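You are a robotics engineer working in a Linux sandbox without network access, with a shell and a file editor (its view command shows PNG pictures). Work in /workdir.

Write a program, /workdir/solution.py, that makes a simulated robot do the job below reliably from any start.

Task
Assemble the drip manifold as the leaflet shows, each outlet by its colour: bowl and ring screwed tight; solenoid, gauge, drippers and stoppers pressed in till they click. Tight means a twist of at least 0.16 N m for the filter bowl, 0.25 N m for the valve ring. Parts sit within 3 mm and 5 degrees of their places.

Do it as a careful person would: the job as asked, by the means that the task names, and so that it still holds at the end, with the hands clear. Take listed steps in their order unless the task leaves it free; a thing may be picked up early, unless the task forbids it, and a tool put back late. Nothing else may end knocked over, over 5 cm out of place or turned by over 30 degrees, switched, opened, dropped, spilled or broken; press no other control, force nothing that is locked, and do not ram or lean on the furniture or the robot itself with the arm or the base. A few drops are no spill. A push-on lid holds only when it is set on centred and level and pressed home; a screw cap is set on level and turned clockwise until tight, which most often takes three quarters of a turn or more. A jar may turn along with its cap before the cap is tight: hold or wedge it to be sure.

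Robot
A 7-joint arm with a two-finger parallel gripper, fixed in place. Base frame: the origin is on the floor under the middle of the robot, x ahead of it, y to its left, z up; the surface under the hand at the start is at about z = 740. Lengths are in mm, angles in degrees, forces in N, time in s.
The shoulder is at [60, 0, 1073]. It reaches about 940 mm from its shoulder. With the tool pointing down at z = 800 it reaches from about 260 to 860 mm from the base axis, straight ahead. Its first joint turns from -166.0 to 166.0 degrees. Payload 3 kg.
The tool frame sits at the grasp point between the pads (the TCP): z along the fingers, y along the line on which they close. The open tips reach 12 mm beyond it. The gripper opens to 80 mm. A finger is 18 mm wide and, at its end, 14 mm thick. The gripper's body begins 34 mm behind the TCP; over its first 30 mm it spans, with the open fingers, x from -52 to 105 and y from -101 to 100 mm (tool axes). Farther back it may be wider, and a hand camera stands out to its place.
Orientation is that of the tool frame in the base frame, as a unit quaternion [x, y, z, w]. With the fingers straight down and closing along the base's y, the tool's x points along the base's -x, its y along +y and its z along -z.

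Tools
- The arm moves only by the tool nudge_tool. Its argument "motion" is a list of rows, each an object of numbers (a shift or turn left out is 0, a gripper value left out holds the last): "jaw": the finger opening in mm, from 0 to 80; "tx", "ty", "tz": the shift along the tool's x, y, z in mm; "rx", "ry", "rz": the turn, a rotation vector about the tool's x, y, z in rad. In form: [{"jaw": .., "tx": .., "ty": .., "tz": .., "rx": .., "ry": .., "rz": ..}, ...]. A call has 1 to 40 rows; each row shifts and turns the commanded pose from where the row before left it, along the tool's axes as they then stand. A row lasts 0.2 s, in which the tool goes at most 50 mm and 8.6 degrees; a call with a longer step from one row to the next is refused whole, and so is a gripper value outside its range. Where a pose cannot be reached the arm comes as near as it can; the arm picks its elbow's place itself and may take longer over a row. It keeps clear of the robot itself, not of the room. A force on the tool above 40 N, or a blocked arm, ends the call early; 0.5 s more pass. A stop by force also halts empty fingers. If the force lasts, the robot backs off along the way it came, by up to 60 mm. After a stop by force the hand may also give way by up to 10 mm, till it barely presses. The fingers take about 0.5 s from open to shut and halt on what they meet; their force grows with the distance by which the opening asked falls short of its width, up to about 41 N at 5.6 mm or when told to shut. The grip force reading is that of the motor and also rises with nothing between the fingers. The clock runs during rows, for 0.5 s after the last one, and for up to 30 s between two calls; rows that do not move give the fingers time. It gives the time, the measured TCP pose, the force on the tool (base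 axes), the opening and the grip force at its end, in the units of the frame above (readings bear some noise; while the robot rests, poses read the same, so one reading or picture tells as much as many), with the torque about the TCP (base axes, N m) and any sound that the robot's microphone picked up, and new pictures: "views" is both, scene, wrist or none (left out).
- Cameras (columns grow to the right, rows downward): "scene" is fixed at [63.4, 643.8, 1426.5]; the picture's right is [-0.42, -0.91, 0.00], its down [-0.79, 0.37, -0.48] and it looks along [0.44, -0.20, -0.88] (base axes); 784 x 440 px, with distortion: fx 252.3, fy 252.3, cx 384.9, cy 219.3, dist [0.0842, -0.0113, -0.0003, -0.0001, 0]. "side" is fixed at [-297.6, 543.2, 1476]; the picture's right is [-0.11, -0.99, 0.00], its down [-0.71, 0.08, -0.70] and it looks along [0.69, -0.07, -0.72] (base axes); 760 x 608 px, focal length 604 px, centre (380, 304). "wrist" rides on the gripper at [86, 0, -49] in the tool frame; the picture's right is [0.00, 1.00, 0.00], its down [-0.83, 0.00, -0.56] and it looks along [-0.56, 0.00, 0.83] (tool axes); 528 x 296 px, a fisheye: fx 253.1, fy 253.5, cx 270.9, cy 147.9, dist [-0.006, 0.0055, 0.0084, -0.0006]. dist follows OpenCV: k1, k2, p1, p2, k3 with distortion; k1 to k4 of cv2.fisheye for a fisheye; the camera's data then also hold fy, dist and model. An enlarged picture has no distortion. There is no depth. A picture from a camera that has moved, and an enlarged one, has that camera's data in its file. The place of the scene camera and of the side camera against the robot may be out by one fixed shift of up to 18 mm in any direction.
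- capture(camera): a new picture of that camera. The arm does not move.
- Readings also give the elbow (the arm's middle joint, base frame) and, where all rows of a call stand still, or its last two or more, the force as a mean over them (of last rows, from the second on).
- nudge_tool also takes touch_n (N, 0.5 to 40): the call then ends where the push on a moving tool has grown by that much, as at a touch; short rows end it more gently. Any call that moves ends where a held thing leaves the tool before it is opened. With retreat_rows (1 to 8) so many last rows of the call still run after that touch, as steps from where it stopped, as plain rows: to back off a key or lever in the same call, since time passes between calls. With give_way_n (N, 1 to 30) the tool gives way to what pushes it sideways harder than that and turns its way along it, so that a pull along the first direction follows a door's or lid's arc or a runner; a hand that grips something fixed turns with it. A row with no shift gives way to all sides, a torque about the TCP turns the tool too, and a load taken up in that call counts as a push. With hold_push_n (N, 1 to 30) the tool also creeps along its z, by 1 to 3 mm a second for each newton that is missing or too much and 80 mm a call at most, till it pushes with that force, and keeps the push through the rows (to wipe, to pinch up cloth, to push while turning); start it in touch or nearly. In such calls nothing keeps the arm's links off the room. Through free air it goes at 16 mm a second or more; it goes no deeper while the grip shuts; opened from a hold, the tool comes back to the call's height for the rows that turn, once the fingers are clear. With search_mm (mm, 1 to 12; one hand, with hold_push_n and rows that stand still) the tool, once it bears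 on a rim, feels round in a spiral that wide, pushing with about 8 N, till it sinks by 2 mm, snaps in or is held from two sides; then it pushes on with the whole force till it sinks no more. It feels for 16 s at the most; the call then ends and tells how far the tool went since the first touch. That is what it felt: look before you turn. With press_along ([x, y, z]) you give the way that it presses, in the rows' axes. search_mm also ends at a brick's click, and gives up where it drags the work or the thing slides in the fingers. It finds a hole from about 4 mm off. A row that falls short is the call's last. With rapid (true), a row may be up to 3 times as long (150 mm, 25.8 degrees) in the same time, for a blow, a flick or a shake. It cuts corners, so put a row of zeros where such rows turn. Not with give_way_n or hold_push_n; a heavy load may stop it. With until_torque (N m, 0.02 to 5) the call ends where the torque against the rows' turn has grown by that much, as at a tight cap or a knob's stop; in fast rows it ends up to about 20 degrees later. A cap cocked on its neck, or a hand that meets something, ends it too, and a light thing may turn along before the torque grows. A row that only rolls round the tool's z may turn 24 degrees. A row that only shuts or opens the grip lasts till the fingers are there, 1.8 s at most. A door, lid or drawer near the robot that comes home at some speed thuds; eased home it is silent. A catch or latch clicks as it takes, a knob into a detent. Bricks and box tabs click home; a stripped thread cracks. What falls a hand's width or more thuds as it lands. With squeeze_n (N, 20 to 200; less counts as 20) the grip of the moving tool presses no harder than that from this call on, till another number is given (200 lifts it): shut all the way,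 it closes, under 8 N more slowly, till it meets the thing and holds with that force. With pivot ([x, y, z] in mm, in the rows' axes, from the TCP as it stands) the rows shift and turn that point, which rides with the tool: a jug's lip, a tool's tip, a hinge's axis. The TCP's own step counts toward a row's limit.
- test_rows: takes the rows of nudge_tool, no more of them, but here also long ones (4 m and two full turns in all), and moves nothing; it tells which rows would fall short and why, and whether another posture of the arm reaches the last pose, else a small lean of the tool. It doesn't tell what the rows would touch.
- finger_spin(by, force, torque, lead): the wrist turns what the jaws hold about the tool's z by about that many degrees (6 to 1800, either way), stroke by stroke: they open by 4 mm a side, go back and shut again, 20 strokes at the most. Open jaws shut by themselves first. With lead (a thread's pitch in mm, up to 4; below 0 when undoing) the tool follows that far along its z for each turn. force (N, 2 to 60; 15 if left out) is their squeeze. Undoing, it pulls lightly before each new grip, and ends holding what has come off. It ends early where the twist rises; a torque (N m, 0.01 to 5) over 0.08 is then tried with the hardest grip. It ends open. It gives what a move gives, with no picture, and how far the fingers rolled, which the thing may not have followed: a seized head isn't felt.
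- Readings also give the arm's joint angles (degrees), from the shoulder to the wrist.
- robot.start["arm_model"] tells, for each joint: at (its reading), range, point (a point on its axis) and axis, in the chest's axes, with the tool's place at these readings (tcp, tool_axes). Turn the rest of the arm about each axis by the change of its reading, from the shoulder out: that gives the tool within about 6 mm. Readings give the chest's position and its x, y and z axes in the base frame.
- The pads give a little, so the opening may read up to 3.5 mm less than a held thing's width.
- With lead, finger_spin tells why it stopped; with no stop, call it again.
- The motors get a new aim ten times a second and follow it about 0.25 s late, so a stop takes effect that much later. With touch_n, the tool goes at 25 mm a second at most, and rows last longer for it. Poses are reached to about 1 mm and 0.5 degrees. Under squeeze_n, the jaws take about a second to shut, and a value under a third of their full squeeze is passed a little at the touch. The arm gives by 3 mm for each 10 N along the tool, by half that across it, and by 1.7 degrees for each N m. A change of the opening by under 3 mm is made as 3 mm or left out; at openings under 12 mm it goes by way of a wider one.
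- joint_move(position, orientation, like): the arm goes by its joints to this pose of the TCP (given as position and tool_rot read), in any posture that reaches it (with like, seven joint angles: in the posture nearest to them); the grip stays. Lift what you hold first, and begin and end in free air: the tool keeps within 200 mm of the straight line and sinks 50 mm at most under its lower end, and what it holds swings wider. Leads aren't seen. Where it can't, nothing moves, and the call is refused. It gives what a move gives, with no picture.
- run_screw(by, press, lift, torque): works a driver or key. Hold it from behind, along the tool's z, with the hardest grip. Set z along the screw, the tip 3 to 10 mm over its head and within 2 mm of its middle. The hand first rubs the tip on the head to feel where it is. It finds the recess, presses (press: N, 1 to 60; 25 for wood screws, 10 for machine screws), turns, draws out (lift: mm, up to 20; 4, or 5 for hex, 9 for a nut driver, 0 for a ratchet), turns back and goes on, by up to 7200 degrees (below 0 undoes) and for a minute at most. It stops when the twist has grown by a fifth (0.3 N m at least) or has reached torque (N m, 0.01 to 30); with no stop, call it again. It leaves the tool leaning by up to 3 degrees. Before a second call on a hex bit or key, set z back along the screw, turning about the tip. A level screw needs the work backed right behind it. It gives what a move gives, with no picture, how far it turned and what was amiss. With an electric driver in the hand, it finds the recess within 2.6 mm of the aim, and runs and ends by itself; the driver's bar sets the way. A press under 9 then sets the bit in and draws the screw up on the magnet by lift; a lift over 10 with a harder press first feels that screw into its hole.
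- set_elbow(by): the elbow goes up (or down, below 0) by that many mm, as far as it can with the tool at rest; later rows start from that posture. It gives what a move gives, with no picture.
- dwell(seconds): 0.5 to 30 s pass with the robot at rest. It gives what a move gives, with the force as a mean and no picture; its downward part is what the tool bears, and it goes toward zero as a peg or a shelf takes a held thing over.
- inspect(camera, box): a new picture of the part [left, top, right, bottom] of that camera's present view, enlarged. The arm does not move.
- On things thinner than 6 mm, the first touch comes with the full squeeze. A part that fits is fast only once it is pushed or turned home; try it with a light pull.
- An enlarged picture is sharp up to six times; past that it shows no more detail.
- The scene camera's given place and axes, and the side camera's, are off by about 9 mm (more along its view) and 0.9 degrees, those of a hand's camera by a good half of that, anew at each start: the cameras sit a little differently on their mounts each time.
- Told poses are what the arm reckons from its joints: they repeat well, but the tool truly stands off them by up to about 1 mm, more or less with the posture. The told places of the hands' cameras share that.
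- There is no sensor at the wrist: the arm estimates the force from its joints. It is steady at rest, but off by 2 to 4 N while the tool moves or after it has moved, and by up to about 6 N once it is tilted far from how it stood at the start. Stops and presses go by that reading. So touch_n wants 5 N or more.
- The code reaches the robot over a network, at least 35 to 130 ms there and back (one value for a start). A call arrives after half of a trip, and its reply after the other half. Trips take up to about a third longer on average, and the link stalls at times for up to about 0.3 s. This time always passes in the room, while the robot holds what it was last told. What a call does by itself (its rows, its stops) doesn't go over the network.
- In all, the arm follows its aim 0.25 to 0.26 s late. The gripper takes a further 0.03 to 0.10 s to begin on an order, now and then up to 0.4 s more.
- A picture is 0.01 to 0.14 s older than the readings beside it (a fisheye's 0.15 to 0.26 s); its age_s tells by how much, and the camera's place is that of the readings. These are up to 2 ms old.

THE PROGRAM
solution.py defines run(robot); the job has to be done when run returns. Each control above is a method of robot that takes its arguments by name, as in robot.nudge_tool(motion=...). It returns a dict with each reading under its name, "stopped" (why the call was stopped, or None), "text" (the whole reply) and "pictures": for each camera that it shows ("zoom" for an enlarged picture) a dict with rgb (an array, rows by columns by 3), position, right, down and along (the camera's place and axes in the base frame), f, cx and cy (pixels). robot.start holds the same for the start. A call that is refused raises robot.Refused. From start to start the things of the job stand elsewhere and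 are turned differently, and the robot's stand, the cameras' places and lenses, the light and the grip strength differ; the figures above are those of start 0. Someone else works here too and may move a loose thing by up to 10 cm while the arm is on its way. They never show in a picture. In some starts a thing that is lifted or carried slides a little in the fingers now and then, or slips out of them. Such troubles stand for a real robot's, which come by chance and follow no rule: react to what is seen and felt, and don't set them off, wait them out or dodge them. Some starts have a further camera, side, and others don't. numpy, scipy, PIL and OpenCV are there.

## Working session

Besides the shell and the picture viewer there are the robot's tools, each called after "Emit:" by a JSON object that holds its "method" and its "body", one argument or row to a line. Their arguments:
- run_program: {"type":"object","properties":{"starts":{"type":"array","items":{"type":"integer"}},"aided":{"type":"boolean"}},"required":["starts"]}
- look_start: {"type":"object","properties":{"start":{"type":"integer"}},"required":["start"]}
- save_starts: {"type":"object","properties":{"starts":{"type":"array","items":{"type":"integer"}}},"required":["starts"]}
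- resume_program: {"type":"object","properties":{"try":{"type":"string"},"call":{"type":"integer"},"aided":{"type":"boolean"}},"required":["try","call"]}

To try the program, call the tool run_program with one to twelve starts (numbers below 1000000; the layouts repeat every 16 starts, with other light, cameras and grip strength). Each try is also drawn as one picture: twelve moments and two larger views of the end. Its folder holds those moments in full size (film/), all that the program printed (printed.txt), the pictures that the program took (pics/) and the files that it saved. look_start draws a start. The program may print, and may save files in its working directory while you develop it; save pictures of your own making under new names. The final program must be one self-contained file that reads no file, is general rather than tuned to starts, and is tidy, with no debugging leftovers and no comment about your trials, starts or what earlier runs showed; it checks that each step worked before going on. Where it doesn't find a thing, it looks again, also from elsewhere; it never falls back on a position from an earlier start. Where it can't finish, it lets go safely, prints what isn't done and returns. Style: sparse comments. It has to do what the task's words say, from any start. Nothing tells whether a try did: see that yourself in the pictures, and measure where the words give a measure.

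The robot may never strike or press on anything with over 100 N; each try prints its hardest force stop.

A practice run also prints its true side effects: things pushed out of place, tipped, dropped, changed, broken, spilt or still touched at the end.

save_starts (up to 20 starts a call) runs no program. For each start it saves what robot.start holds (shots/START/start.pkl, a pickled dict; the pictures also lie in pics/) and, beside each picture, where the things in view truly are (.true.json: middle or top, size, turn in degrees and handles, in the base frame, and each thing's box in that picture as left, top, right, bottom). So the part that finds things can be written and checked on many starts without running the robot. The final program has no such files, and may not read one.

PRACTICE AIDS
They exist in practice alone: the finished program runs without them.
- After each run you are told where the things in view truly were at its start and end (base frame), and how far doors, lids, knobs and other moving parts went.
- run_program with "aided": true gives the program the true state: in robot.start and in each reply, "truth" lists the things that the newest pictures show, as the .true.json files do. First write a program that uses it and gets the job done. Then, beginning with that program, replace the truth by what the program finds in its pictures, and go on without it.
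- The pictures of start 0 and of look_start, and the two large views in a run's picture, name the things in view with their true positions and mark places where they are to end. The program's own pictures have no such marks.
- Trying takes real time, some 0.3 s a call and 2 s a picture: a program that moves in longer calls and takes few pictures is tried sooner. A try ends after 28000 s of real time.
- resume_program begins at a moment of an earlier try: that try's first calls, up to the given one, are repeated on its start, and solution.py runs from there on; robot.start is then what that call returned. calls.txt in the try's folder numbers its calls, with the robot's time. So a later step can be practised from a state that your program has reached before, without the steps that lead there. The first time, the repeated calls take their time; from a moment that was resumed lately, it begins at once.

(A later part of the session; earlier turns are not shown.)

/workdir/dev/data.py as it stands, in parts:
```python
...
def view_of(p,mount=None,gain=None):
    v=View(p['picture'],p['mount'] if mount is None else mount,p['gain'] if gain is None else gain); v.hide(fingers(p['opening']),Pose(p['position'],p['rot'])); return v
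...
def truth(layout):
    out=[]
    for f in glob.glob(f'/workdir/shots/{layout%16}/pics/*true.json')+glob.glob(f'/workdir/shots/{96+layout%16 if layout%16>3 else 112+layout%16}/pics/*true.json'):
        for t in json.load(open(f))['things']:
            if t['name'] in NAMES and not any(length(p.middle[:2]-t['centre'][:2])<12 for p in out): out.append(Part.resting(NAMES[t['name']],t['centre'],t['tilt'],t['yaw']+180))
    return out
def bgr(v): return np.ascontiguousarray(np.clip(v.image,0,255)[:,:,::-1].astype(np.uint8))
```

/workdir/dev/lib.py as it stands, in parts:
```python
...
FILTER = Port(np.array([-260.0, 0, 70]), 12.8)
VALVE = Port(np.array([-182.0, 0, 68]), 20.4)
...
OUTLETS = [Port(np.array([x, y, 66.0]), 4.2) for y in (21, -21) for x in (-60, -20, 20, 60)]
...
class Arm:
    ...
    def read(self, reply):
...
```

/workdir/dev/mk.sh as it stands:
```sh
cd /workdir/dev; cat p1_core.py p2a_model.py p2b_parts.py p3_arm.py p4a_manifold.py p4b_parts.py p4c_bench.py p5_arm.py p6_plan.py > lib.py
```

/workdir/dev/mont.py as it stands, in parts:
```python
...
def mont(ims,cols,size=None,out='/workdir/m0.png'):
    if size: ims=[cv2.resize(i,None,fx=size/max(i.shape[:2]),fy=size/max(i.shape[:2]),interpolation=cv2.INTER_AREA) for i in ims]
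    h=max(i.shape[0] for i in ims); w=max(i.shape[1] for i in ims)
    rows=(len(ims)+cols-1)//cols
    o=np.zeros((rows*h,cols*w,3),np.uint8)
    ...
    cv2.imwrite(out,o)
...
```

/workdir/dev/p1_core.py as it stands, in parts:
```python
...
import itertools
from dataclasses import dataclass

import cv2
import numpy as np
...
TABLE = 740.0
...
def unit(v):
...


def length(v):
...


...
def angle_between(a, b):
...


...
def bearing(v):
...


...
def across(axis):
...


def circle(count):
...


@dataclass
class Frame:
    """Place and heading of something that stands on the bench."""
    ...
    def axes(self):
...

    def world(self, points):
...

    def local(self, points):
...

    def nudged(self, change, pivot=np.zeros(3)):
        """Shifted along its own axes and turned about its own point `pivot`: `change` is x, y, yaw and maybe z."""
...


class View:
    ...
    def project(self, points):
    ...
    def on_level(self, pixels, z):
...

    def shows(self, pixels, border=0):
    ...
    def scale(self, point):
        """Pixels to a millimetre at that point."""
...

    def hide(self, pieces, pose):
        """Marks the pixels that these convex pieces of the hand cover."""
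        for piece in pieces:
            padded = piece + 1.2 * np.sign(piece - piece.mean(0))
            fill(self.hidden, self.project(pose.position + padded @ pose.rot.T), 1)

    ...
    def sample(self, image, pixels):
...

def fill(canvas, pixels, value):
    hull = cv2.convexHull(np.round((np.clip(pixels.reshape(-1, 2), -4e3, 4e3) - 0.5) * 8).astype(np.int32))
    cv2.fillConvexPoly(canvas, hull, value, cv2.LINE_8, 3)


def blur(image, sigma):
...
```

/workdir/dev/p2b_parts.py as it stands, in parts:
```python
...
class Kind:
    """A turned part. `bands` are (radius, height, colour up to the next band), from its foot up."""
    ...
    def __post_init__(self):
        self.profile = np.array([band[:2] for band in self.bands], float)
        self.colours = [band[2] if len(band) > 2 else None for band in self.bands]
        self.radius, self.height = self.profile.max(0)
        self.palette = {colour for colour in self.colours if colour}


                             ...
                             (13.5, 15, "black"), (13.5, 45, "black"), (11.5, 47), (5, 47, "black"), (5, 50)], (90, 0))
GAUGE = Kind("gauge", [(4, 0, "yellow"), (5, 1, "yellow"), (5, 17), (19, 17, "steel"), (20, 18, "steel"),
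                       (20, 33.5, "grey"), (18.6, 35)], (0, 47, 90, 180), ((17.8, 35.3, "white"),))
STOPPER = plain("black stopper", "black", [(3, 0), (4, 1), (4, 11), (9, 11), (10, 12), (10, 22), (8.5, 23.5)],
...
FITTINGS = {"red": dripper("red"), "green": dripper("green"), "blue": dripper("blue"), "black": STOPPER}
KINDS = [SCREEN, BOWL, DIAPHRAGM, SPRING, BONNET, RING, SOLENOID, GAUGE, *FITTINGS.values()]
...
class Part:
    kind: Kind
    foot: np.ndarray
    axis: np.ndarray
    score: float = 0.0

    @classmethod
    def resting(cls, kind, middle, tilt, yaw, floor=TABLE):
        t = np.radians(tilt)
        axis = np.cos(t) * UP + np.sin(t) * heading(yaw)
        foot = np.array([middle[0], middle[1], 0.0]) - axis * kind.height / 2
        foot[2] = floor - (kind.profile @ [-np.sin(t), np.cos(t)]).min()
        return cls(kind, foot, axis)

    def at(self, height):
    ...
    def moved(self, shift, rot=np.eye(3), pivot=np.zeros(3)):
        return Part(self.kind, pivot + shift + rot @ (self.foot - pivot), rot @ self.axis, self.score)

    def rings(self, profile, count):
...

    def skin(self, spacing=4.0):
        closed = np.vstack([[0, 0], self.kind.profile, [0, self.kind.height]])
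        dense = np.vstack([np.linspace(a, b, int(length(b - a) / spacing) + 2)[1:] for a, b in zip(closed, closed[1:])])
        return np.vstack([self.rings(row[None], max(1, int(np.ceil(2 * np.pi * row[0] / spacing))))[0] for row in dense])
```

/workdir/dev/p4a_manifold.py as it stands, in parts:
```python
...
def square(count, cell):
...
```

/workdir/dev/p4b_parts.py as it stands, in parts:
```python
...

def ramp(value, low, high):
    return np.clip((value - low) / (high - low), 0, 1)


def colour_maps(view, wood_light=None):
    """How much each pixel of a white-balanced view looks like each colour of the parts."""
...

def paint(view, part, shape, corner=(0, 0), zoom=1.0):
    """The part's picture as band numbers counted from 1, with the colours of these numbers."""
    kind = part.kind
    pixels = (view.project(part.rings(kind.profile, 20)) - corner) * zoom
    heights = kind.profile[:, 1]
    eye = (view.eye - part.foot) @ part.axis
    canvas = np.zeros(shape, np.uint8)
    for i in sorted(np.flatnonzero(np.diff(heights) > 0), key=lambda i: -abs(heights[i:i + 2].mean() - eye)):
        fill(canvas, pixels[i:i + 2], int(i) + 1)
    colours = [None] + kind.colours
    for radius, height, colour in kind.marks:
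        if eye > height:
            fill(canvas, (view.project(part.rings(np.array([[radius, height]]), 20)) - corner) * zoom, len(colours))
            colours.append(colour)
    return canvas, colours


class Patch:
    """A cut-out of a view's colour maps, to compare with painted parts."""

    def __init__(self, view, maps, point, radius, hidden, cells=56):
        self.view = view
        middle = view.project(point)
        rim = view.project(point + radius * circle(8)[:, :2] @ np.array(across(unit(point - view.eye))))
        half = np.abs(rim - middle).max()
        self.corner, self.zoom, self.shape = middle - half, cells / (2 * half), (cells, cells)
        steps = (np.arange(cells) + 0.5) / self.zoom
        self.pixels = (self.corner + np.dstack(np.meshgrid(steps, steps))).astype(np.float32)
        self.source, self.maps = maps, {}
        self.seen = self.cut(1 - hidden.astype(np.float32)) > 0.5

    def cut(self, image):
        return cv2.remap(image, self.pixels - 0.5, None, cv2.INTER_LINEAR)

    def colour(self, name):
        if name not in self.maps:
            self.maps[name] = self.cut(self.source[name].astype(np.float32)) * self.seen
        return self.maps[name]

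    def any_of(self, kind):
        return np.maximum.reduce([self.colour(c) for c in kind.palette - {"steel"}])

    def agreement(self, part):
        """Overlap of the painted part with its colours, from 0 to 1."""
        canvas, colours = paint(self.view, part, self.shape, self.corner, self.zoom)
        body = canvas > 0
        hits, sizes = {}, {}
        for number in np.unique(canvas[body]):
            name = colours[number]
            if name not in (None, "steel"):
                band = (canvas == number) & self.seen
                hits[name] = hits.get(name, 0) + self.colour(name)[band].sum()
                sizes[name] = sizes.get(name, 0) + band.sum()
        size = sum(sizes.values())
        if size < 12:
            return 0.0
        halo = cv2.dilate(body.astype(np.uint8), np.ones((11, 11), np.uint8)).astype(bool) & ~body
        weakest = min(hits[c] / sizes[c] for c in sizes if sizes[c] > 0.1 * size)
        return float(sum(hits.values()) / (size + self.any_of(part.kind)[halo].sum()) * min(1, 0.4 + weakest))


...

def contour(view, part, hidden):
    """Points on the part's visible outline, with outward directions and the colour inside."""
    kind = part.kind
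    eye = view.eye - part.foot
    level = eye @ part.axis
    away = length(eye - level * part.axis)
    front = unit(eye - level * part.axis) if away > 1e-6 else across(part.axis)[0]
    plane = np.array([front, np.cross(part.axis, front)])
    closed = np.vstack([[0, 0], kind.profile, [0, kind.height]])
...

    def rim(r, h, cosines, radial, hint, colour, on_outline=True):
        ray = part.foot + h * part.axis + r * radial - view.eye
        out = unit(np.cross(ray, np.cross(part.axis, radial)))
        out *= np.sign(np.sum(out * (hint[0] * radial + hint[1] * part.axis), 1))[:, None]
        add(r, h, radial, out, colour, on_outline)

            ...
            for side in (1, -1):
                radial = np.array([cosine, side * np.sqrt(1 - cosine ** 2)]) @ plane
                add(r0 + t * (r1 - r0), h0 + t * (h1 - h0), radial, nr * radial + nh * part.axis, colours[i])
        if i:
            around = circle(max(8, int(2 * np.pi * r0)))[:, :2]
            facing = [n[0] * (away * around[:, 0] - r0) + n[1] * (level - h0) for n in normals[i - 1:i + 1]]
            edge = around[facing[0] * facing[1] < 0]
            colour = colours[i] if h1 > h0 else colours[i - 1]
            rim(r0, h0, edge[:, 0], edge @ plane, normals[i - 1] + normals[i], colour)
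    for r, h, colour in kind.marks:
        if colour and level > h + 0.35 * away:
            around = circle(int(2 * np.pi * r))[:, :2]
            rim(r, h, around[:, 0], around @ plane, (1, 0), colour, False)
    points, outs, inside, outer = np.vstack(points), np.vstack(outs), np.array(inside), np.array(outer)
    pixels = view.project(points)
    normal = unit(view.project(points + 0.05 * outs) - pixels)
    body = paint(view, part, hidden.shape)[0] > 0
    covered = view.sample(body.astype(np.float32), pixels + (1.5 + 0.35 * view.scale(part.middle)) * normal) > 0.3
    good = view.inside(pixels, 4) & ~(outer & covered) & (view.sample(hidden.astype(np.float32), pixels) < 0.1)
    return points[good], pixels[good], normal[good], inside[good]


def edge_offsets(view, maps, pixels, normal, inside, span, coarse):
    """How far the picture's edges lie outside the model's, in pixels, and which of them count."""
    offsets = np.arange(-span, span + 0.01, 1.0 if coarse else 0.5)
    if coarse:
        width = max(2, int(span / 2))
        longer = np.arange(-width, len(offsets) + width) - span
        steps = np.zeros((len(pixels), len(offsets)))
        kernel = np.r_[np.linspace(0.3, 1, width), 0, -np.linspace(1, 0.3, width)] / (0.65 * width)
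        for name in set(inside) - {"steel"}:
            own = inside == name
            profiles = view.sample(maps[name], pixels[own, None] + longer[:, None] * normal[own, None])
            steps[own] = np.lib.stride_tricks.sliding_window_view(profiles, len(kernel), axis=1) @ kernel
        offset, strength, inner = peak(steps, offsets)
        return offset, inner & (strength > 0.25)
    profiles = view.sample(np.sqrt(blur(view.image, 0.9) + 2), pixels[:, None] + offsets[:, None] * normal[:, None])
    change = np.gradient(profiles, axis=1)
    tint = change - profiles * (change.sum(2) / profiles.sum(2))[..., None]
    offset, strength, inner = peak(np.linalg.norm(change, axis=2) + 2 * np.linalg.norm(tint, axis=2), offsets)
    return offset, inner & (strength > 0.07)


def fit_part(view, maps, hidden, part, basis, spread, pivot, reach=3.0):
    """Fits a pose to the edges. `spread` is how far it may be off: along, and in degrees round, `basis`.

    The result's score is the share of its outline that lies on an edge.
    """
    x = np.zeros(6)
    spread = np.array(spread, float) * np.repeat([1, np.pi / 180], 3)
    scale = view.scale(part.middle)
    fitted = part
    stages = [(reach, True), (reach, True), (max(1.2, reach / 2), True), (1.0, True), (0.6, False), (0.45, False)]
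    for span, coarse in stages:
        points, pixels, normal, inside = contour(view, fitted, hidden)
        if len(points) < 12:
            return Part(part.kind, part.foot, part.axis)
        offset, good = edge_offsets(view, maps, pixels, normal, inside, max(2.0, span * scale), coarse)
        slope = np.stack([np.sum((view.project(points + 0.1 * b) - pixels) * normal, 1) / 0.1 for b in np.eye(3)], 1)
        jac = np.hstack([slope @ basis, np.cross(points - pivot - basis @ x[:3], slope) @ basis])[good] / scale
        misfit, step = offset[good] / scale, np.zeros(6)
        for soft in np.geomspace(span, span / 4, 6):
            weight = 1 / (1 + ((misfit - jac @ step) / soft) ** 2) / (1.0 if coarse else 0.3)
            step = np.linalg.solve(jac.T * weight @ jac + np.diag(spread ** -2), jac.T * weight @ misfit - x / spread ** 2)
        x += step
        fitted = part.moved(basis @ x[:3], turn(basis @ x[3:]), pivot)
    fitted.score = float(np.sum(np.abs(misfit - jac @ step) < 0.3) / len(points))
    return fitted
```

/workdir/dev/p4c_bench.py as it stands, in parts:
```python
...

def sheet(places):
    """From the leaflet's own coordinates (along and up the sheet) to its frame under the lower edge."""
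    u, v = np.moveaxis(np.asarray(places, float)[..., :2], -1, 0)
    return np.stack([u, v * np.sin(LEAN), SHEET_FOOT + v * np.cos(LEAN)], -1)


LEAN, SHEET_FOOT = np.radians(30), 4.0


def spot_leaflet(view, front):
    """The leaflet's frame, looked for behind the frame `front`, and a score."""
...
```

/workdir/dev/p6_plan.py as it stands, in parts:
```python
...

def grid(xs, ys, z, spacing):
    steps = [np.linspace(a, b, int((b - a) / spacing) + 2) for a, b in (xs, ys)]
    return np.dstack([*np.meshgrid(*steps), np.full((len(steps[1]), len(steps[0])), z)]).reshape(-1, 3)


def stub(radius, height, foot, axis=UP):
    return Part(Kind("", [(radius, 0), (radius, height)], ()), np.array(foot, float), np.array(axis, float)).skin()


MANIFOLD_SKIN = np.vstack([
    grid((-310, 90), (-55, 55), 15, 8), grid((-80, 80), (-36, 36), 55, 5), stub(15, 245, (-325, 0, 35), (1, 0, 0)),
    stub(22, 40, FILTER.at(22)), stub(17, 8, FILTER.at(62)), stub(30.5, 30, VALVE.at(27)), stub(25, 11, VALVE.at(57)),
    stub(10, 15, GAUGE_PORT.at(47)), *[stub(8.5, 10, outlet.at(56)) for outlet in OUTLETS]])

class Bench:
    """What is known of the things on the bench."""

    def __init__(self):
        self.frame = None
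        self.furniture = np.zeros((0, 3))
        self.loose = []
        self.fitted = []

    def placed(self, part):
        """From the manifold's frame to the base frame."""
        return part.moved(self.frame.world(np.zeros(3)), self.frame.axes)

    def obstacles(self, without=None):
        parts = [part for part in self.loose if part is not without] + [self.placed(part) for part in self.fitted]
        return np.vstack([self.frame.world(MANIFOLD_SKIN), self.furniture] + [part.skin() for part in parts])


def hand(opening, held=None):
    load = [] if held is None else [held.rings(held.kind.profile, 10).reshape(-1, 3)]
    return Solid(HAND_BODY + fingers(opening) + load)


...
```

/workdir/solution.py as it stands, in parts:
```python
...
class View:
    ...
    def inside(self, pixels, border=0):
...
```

```bash
cd /workdir/dev; python - <<'E'
import re
s=open('p4b_parts.py').read()
a=s.index('def ramp'); b=s.index('def paint')
s=s[:a]+s[b:]
a=s.index('class Patch'); b=s.index('def contour')
s=s[:a]+'''class Patch:
    """A cut-out of a view's colour maps round a part of some kind, to compare with painted parts."""

    def __init__(self, view, kind, point, cells=56):
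        self.view = view
        radius = np.hypot(kind.radius, kind.height / 2) * 1.35 + 4
        middle = view.project(point)
        rim = view.project(point + radius * circle(8)[:, :2] @ np.array(across(unit(point - view.eye))))
        half = np.abs(rim - middle).max()
        self.corner, self.zoom, self.shape = middle - half, cells / (2 * half), (cells, cells)
        steps = (np.arange(cells) + 0.5) / self.zoom
        self.pixels = (self.corner + np.dstack(np.meshgrid(steps, steps))).astype(np.float32)
        self.seen = self.cut(1 - view.hidden) > 0.5
        self.maps = {name: self.cut(view.colours[name]) * self.seen for name in kind.palette | {"white", "hole"}}
        self.own = np.maximum.reduce([self.maps[name] for name in kind.palette])

    def cut(self, image):
        return cv2.remap(image.astype(np.float32), self.pixels - 0.5, None, cv2.INTER_LINEAR)

    def paint(self, part):
        return paint(self.view, part, self.shape, self.corner, self.zoom)

    def visible(self, part):
        body = self.paint(part)[0] > 0
        return (body & self.seen).sum() / max(1, body.sum())

    def agreement(self, part):
        """Overlap of the painted part with its colours, from 0 to 1."""
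        canvas, colours = self.paint(part)
        body = canvas > 0
        hits, sizes = {}, {}
        for number in np.unique(canvas[body]):
            name = colours[number]
            if name in self.maps:
                band = (canvas == number) & self.seen
                hits[name] = hits.get(name, 0) + self.maps[name][band].sum()
                sizes[name] = sizes.get(name, 0) + band.sum()
        size = sum(sizes.values())
        if size < 12:
            return 0.0
        halo = cv2.dilate(body.astype(np.uint8), np.ones((11, 11), np.uint8)).astype(bool) & ~body
        weakest = min(hits[c] / sizes[c] for c in sizes if sizes[c] > 0.1 * size)
        hidden = 1 - (body & self.seen).sum() / body.sum()
        return float(sum(hits.values()) / (size + self.own[halo].sum()) * min(1, 0.4 + weakest) * (1 - 0.3 * hidden))


def recognise(view, pixel, kind, floor=TABLE, rests=None):
    """The resting poses of `kind` that explain the spot at `pixel`, the likeliest first."""
    found = []
    for tilt in rests or kind.rests:
        level = Part.resting(kind, np.zeros(2), tilt, 0, floor).middle[2]
        middle = view.on_level(pixel, level)[0]
        patch = Patch(view, kind, middle)

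        def scored(x):
            part = Part.resting(kind, x[:2], tilt, x[2], floor)
            part.score = patch.agreement(part) * (1 - 0.05 * kind.rests.index(tilt))
            return part

        def centred(yaw):
            canvas, colours = patch.paint(Part.resting(kind, middle, tilt, yaw, floor))
            shown = np.isin(canvas, [n for n, c in enumerate(colours) if c in patch.maps])
            return np.r_[(2 * middle - view.on_level(patch.pixels[shown].mean(0), level)[0])[:2], yaw]

        standing = tilt in (0, 180)
        starts = [(x, scored(x)) for x in map(centred, [0] if standing else range(0, 360, 24))]
        moves = np.kron(np.diag([1, 1, 4])[:2 if standing else 3], [[1], [-1]])
        for x, part in sorted(starts, key=lambda start: -start[1].score)[:3]:
            for step in (2.0, 2.0, 1.0, 1.0, 0.5):
                if part.score > 0.3:
                    for move in moves * step:
                        other = scored(x + move)
                        if other.score > part.score:
                            x, part = x + move, other
            part.sight = view.sight(part.middle)
            found.append(part)
    return sorted(found, key=lambda part: -part.score)


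def spots(view, kind, skip=0):
    """Middles of the patches of colour that are about as large as `kind`."""
    mask = (np.maximum.reduce([view.colours[c] for c in kind.palette]) > 0.45) & ((view.hidden | skip) == 0)
    gap = max(1, int(view.scale(view.on_level(view.centre, TABLE)[0])))
    mask = cv2.morphologyEx(mask.astype(np.uint8), cv2.MORPH_CLOSE, np.ones((2 * gap + 1,) * 2, np.uint8))
    small, large = sorted([np.pi * kind.radius ** 2, 1.4 * kind.radius * kind.height])
    found = []
    for outline in cv2.findContours(mask, cv2.RETR_EXTERNAL, cv2.CHAIN_APPROX_NONE)[0]:
        m = cv2.moments(outline)
        if m["m00"] > 8:
            pixel = np.array([m["m10"], m["m01"]]) / m["m00"] + 0.5
            area = (m["m00"] + len(outline) / 2) / view.scale(view.on_level(pixel, TABLE + 15)[0]) ** 2
            if 0.45 * small < area < 2.6 * large:
                found.append(pixel)
    return found


'''+s[b:]
s=s.replace("def contour(view, part, hidden):","def contour(view, part):").replace("hidden.shape)[0] > 0","view.hidden.shape)[0] > 0")
s=s.replace("good = view.inside(pixels, 4) & ~(outer & covered) & (view.sample(hidden.astype(np.float32), pixels) < 0.1)","good = view.shows(pixels, 4) & ~(outer & covered)")
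s=s.replace("def edge_offsets(view, maps, pixels,","def edge_offsets(view, pixels,").replace("view.sample(maps[name],","view.sample(view.colours[name],")
s=s.replace("def fit_part(view, maps, hidden, part,","def fit_part(view, part,").replace("contour(view, fitted, hidden)","contour(view, fitted)").replace("edge_offsets(view, maps, pixels,","edge_offsets(view, pixels,")
s=s.replace("def rim(r, h, cosines, radial,","def rim(r, h, radial,").replace("rim(r0, h0, edge[:, 0], edge @ plane","rim(r0, h0, edge @ plane").replace("rim(r, h, around[:, 0], around @ plane","rim(r, h, around @ plane")
open('p4b_parts.py','w').write(s)

s=open('p2b_parts.py').read()
s=s.replace("self.palette = {colour for colour in self.colours if colour}",'self.palette = set(self.colours) - {None, "steel"}')
s=s.replace("    score: float = 0.0\n","    score: float = 0.0\n    sight: float = 0.0\n").replace("rot @ self.axis, self.score)","rot @ self.axis, self.score, self.sight)")
s=s.replace('''GAUGE = Kind("gauge", [(4, 0, "yellow"), (5, 1, "yellow"), (5, 17), (19, 17, "steel"), (20, 18, "steel"),
                       (20, 33.5, "grey"), (18.6, 35)]''','''GAUGE = Kind("gauge", [(4, 0, "yellow"), (5, 1, "yellow"), (5, 19), (19, 19, "steel"), (20, 20, "steel"),
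                       (20, 33.5, "grey"), (18.6, 35)]''')
open('p2b_parts.py','w').write(s)

s=open('p1_core.py').read()
s=s.replace("from dataclasses import dataclass\n","from dataclasses import dataclass\nfrom functools import cached_property\n")
s=s.replace('''    def hide(self''','''    def sight(self, point):
        """How well the view shows a thing there: less from afar, and less at a slant."""
        return self.scale(point) * unit(self.eye - point)[2] ** 2

    @cached_property
    def colours(self):
        """How much each pixel of the white-balanced view looks like each colour of the parts."""
        image = blur(self.image, 0.6) + 3
        light = image.mean(2)
        red, blue = np.log(image[..., 0] / image[..., 1]), np.log(image[..., 2] / image[..., 1])
        wood = ((np.abs(red - 0.19) < 0.09) & (np.abs(blue + 0.25) < 0.11) & (light > 45)).astype(np.float32)
        small = cv2.resize(np.dstack([wood * light, wood]), None, fx=0.125, fy=0.125, interpolation=cv2.INTER_AREA)
        sums = blur(small, 4) + 0.02 * small.mean((0, 1)) + [1e-2, 1e-4]
        shade = light / cv2.resize(sums[..., 0] / sums[..., 1], light.shape[::-1])
        maps = {"red": ramp(red, 0.38, 0.62) * ramp(blue, -0.7, -0.45),
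                "green": ramp(red, 0.05, -0.25) * ramp(blue, -0.05, -0.2),
                "blue": ramp(blue, 0.0, 0.3) * ramp(blue - red, 0.1, 0.4),
                "yellow": ramp(blue, -0.48, -0.75) * ramp(red, 0.75, 0.55) * ramp(red, -0.1, 0.05) * ramp(shade, 0.12, 0.2)}
        dull = 1 - np.maximum.reduce(list(maps.values()))
        cool = ramp(red - blue, 0.34, 0.2)
        maps["black"] = dull * ramp(shade - 0.3 * cool, 0.38, 0.24)
        maps["grey"] = dull * cool * ramp(shade, 0.25, 0.4)
        maps["white"] = dull * cool * ramp(shade, 0.6, 0.9)
        return maps | {"hole": 1 - maps["white"], "wood": wood, "shade": shade}

    def hide(self''')
s=s.replace('''def fill(canvas''','''def ramp(value, low, high):
    return np.clip((value - low) / (high - low), 0, 1)


def fill(canvas''')
open('p1_core.py','w').write(s)

s=open('p4c_bench.py').read()
s=s.replace('''def sheet(places):''','''SHEET_LEAN = np.radians(30)
PLAN_DOTS = np.array([(160.8, 46.3) + 0.367 * outlet.top[:2] for outlet in OUTLETS])


def sheet(places):''').replace('''v * np.sin(LEAN), SHEET_FOOT + v * np.cos(LEAN)], -1)


LEAN, SHEET_FOOT = np.radians(30), 4.0
''','''v * np.sin(SHEET_LEAN), 4 + v * np.cos(SHEET_LEAN)], -1)
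''')
s+='''

def read_plan(view, leaflet):
    """The colour of each outlet in the leaflet's picture from above, or None if it can't be read."""
    image = blur(view.image, view.scale(leaflet.world(sheet(PLAN_DOTS[0]))) * 0.6) + 3
    shifts = square(12, 0.5).reshape(-1, 1, 1, 3)[..., :2]
    dots, around = (view.sample(image, view.project(leaflet.world(sheet(PLAN_DOTS[:, None] + shifts + r * circle(8)[:, :2]))))
                    for r in (1.7, 5.2))
    contrast = np.log(dots.mean(2) / np.median(around, 2))
    contrast = contrast[contrast.mean((1, 2)).argmin()]
    if contrast.mean(1).max() > -0.25:
        return None
    tint = contrast - contrast.mean(1, keepdims=True)
    colours = [("red", "green", "blue")[t.argmax()] if t.max() > 0.13 else "black" for t in tint]
    return colours if all(colours.count(colour) == 2 for colour in FITTINGS) else None


def spot_racks(view):
    """Points on top of the wooden racks, which are told by their rows of holes."""
    dark = ((view.colours["shade"] < 0.66) & (view.hidden == 0)).astype(np.uint8)
    _, _, stats, middles = cv2.connectedComponentsWithStats(dark)
    holes = []
    for area, hole in zip(stats[1:, cv2.CC_STAT_AREA], view.on_level(middles[1:] + 0.5, TABLE + 18) if len(stats) > 1 else []):
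        rim = view.project(hole + 12 * circle(12))
        if (view.sight(hole) > 0.25 and 18 < area / view.scale(hole) ** 2 < 170 and view.shows(rim, 2).all()
                and (view.sample(view.colours["wood"] * view.colours["shade"], rim) > 0.8).all()):
            holes.append(hole)
    tops = [np.zeros((0, 3))]
    for a, b in itertools.combinations(holes, 2):
        for pitch, rim in ((42, 23), (58, 31)):
            if abs(length(b - a) - pitch) < 2.5:
                tops.append(Frame(*a[:2], bearing(b - a)).world(grid((-rim, pitch + rim), (-rim, rim), 18, 9)))
    return np.vstack(tops)
'''
open('p4c_bench.py','w').write(s)

s=open('p6_plan.py').read()
a=s.index('def grid('); b=s.index('def stub(')
g=s[a:b]; s=s[:a]+s[b:]
c=open('p1_core.py').read().replace('@dataclass\nclass Frame',g+'@dataclass\nclass Frame'); open('p1_core.py','w').write(c)
a=s.index('class Bench'); b=s.index('def hand(')
s=s[:a]+'''MANIFOLD_HULLS = [grid((-82, 82), (-38, 38), z, 200) for z in (15, 67)], [
    grid((-327, -80), (-17, 17), z, 300) for z in (15, 64)], [
    circle(12) * 33 + VALVE.at(z) for z in (15, 70)], [circle(12) * 25 + FILTER.at(z) for z in (15, 72)]


class Bench:
    """What is known of the things on the bench."""

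    def __init__(self):
        self.frame = self.leaflet = None
        self.racks = np.zeros((0, 3))
        self.loose = []
        self.fitted = []

    def placed(self, part):
        """From the manifold's frame to the base frame."""
        return part.moved(self.frame.world(np.zeros(3)), self.frame.axes)

    def obstacles(self, without=None):
        parts = [part for part in self.loose if part is not without] + [self.placed(part) for part in self.fitted]
        stand = np.vstack([sheet(grid((-215, 215), (-5, 302), 0, 14)), grid((-215, 215), (0, 195), 6, 20),
                           grid((-800, 800), (0, 400), 0, 30)[:, [0, 2, 1]] + [0, 230, 0]])
        return np.vstack([self.frame.world(MANIFOLD_SKIN), self.leaflet.world(stand), self.racks]
                         + [part.skin for part in parts])

    def mask(self, view):
        """Hides the manifold and the leaflet in the view."""
        for hull in MANIFOLD_HULLS:
            fill(view.hidden, view.project(self.frame.world(np.vstack(hull))), 1)
        for part in self.fitted:
            fill(view.hidden, view.project(self.placed(part).rings(part.kind.profile + [2, 0], 12)), 1)
        for u, v in itertools.product(range(-214, 200, 107), range(-4, 300, 102)):
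            corners = self.leaflet.world(sheet(grid((u, u + 107), (v, v + 102), 0, 60)))
            if ((corners - view.eye) @ view.axes[:, 2]).min() > 0:
                fill(view.hidden, view.project(corners), 1)
        return view

    def notice(self, view):
        """Brings the list of loose parts up to date with a view."""
        kept, settled = [], np.zeros_like(view.hidden)
        for part in self.loose:
            sight = view.sight(part.middle)
            patch = Patch(view, part.kind, part.middle) if sight > 0.2 and view.shows(view.project(part.middle)) else None
            if patch is None or patch.visible(part) < 0.85 or patch.agreement(part) > min(0.5, 0.7 * part.score):
                kept.append(part)
                if patch and sight < 1.2 * part.sight:
                    fill(settled, view.project(part.rings(part.kind.profile + [2, 0], 12)), 1)
        found = [recognise(view, pixel, kind)[0] for kind in KINDS for pixel in spots(view, kind, settled)
                 if view.sight(view.on_level(pixel, TABLE)[0]) > 0.2]
        self.loose = []
        for part in sorted(kept + [part for part in found if part.score > 0.5], key=lambda p: -p.score * p.sight ** 0.3):
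            if not any(length((part.middle - other.middle)[:2]) < 0.8 * (part.kind.radius + other.kind.radius) + 3
                       for other in self.loose):
                self.loose.append(part)


'''+s[b:]
s=s.replace("np.array(axis, float)).skin()","np.array(axis, float)).skin")
open('p6_plan.py','w').write(s)
s=open('p2b_parts.py').read()
s=s.replace("    def skin(self, spacing=4.0):\n","    @cached_property\n    def skin(self):\n        spacing = 4.0\n")
open('p2b_parts.py','w').write(s)
E
sh mk.sh; cat > t7.py <<'E'
from data import *
import sys
ims=[]
for d in sorted(glob.glob('../runs/015_*')):
    if not os.path.exists(d+'/pics.pkl'): continue
    fr,m=pickle.load(open('cal_%s.pkl'%d[-2:],'rb')); P=pickle.load(open(d+'/pics.pkl','rb'))['pics']
    v=view_of(P[3],m); g=np.median(v.sample(v.image,v.project(fr.world(grid((-70,70),(-5,5),55,5)))),0); gain=g.mean()/g
    V=[view_of(p,m,gain) for p in P]; b=Bench(); b.frame=fr; b.leaflet=spot_leaflet(V[1],fr.nudged([-130,210,0]))[0]
    plan=read_plan(V[2],b.leaflet); t=time.time()
    for v in V[7:]:
        b.mask(v); b.racks=np.vstack([b.racks,spot_racks(v)]); b.notice(v)
    T=truth(int(d[-2:])); out=[]; used=[]
    for p in T:
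        q=min(b.loose,key=lambda q:length((q.middle-p.middle)[:2])); e=length((q.middle-p.middle)[:2]); a=angle_between(q.axis,p.axis)
        if e<15: used.append(q)
        if q.kind is not p.kind or e>4 or a>20 or q.score<.6: out.append('%s %s->%s e%.0f a%.0f s%.2f'%(p.kind.name,fr.local(p.middle)[:2].round(),q.kind.name,e,a,q.score))
    print(d[-2:],plan and ''.join(c[0] for c in plan),'%.0fs'%(time.time()-t),len(b.racks),out,'EXTRA',[(q.kind.name,fr.local(q.middle)[:2].round(),round(q.score,2)) for q in b.loose if q not in used])
    v=V[7]; im=bgr(v); im[v.hidden>0]//=2
    for u in v.project(b.racks).astype(int): cv2.circle(im,tuple(map(int,u)),0,(255,0,0))
    ims.append(im)
mont(ims,3)
E
python t7.py
```

```text
32 grbbrbbg 3s 1044 ['filter screen [-272.  185.]->spring e6 a90 s0.73', 'solenoid [313. 134.]->black stopper e9 a90 s0.74', 'red dripper [   9. -167.]->red dripper e1 a65 s0.83', 'blue dripper [165. 238.]->blue dripper e79 a19 s0.71', 'black stopper [406. -56.]->black stopper e6 a33 s0.57', 'red dripper [-16. 175.]->red dripper e1 a92 s0.85', 'blue dripper [240. 210.]->blue dripper e0 a89 s0.71', 'black stopper [ 71. 134.]->black stopper e5 a90 s0.57'] EXTRA []
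33 grbbrbbg 3s 1044 ['filter screen [-579.  -39.]->gauge e6 a180 s0.85', 'solenoid [  77. -198.]->black stopper e11 a90 s0.69', 'gauge [ 171. -220.]->valve ring e5 a90 s0.53', 'red dripper [361.  -4.]->red dripper e2 a85 s0.82', 'black stopper [  43. -100.]->spring e16 a0 s0.62', 'red dripper [421. -55.]->red dripper e3 a89 s0.80', 'blue dripper [166. 189.]->blue dripper e2 a94 s0.67', 'black stopper [  11. -201.]->spring e16 a0 s0.59'] EXTRA [('valve ring', array([-845., -146.]), 0.64), ('spring', array([  58., -103.]), 0.62), ('spring', array([  26., -208.]), 0.59), ('valve ring', array([-894.,  -77.]), 0.6)]
34 None 3s 1164 ['filter screen [-412.   32.]->spring e5 a90 s0.73', 'solenoid [336.  49.]->black stopper e12 a90 s0.69', 'red dripper [270. 205.]->red dripper e2 a90 s0.84', 'black stopper [339. -14.]->black stopper e9 a90 s0.54', 'red dripper [  78. -186.]->red dripper e2 a89 s0.79', 'blue dripper [239. -11.]->blue dripper e1 a89 s0.69', 'black stopper [ 49. -90.]->spring e19 a0 s0.60'] EXTRA [('solenoid', array([-134., -355.]), 0.64), ('filter bowl', array([-179., -280.]), 0.57), ('spring', array([ 66., -95.]), 0.6), ('spring', array([203., 241.]), 0.53)]
36 grbbrbbg 3s 1164 ['spring [-333.  140.]->spring e1 a90 s0.75', 'red dripper [ 108. -103.]->red dripper e1 a84 s0.82', 'red dripper [385.  20.]->red dripper e1 a91 s0.84', 'blue dripper [144.  -6.]->blue dripper e2 a94 s0.72'] EXTRA [('valve ring', array([-844., -142.]), 0.63), ('valve ring', array([-889.,  -76.]), 0.6)]
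37 grbbrbbg 3s 1164 ['filter screen [-561. -123.]->gauge e14 a180 s0.84', 'spring [-395.  148.]->spring e1 a90 s0.74', 'black stopper [ -12. -116.]->spring e14 a0 s0.65', 'red dripper [ 403. -186.]->red dripper e1 a91 s0.82', 'blue dripper [ 274. -221.]->blue dripper e1 a86 s0.68', 'black stopper [188.   6.]->black stopper e1 a0 s0.60'] EXTRA [('filter bowl', array([ -88., -291.]), 0.6), ('spring', array([-353.,  254.]), 0.63), ('valve ring', array([-893.,  -81.]), 0.64), ('spring', array([ 546., -177.]), 0.58)]
40 grbbrbbg 3s 1164 ['solenoid [117. 117.]->black stopper e11 a90 s0.71', 'red dripper [ 39. -94.]->red dripper e1 a67 s0.83', 'black stopper [364.  43.]->black stopper e6 a90 s0.54', 'red dripper [357. -33.]->red dripper e1 a90 s0.84', 'blue dripper [11. 89.]->blue dripper e1 a87 s0.68', 'black stopper [ -57. -132.]->spring e12 a0 s0.63'] EXTRA [('filter bowl', array([-102., -283.]), 0.53)]
43 grbbrbbg 3s 1044 ['filter screen [-586.   17.]->gauge e8 a180 s0.85', 'red dripper [420. -11.]->red dripper e0 a90 s0.82', 'black stopper [149.  -4.]->spring e4 a90 s0.64', 'green dripper [ 129. -108.]->green dripper e1 a91 s0.71', 'red dripper [ -42. -143.]->red dripper e1 a91 s0.84', 'blue dripper [ 139. -200.]->blue dripper e2 a89 s0.71'] EXTRA [('gauge', array([-243.,  215.]), 0.66), ('valve ring', array([-843., -146.]), 0.63), ('valve ring', array([-901.,  -78.]), 0.58)]
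44 grbbrbbg 2s 1164 ['filter screen [-372.  -11.]->spring e5 a90 s0.75', 'red dripper [349. -73.]->red dripper e1 a83 s0.82', 'black stopper [ 261. -228.]->spring e13 a0 s0.64', 'red dripper [214.   2.]->red dripper e1 a88 s0.83', 'blue dripper [ 183. -186.]->blue dripper e1 a90 s0.71', 'black stopper [299.   8.]->black stopper e1 a0 s0.58'] EXTRA [('spring', array([-424., -273.]), 0.63), ('spring', array([-387.,  245.]), 0.69), ('solenoid', array([ -77., -282.]), 0.56), ('valve ring', array([-896., -105.]), 0.54)]
46 grbbrbbg 3s 813 ['filter screen [-526.   64.]->gauge e13 a180 s0.84', 'solenoid [273.   6.]->black stopper e13 a90 s0.67', 'red dripper [  7. 133.]->red dripper e0 a83 s0.81', 'black stopper [346.  78.]->blue dripper e83 a90 s0.62', 'green dripper [  47. -104.]->green dripper e0 a90 s0.70', 'red dripper [  93. -213.]->red dripper e2 a84 s0.71', 'blue dripper [312. 152.]->blue dripper e2 a84 s0.62', 'black stopper [-174. -105.]->filter bowl e105 a0 s0.71'] EXTRA [('valve ring', array([-856., -153.]), 0.64), ('valve ring', array([-894.,  -83.]), 0.59)]
```

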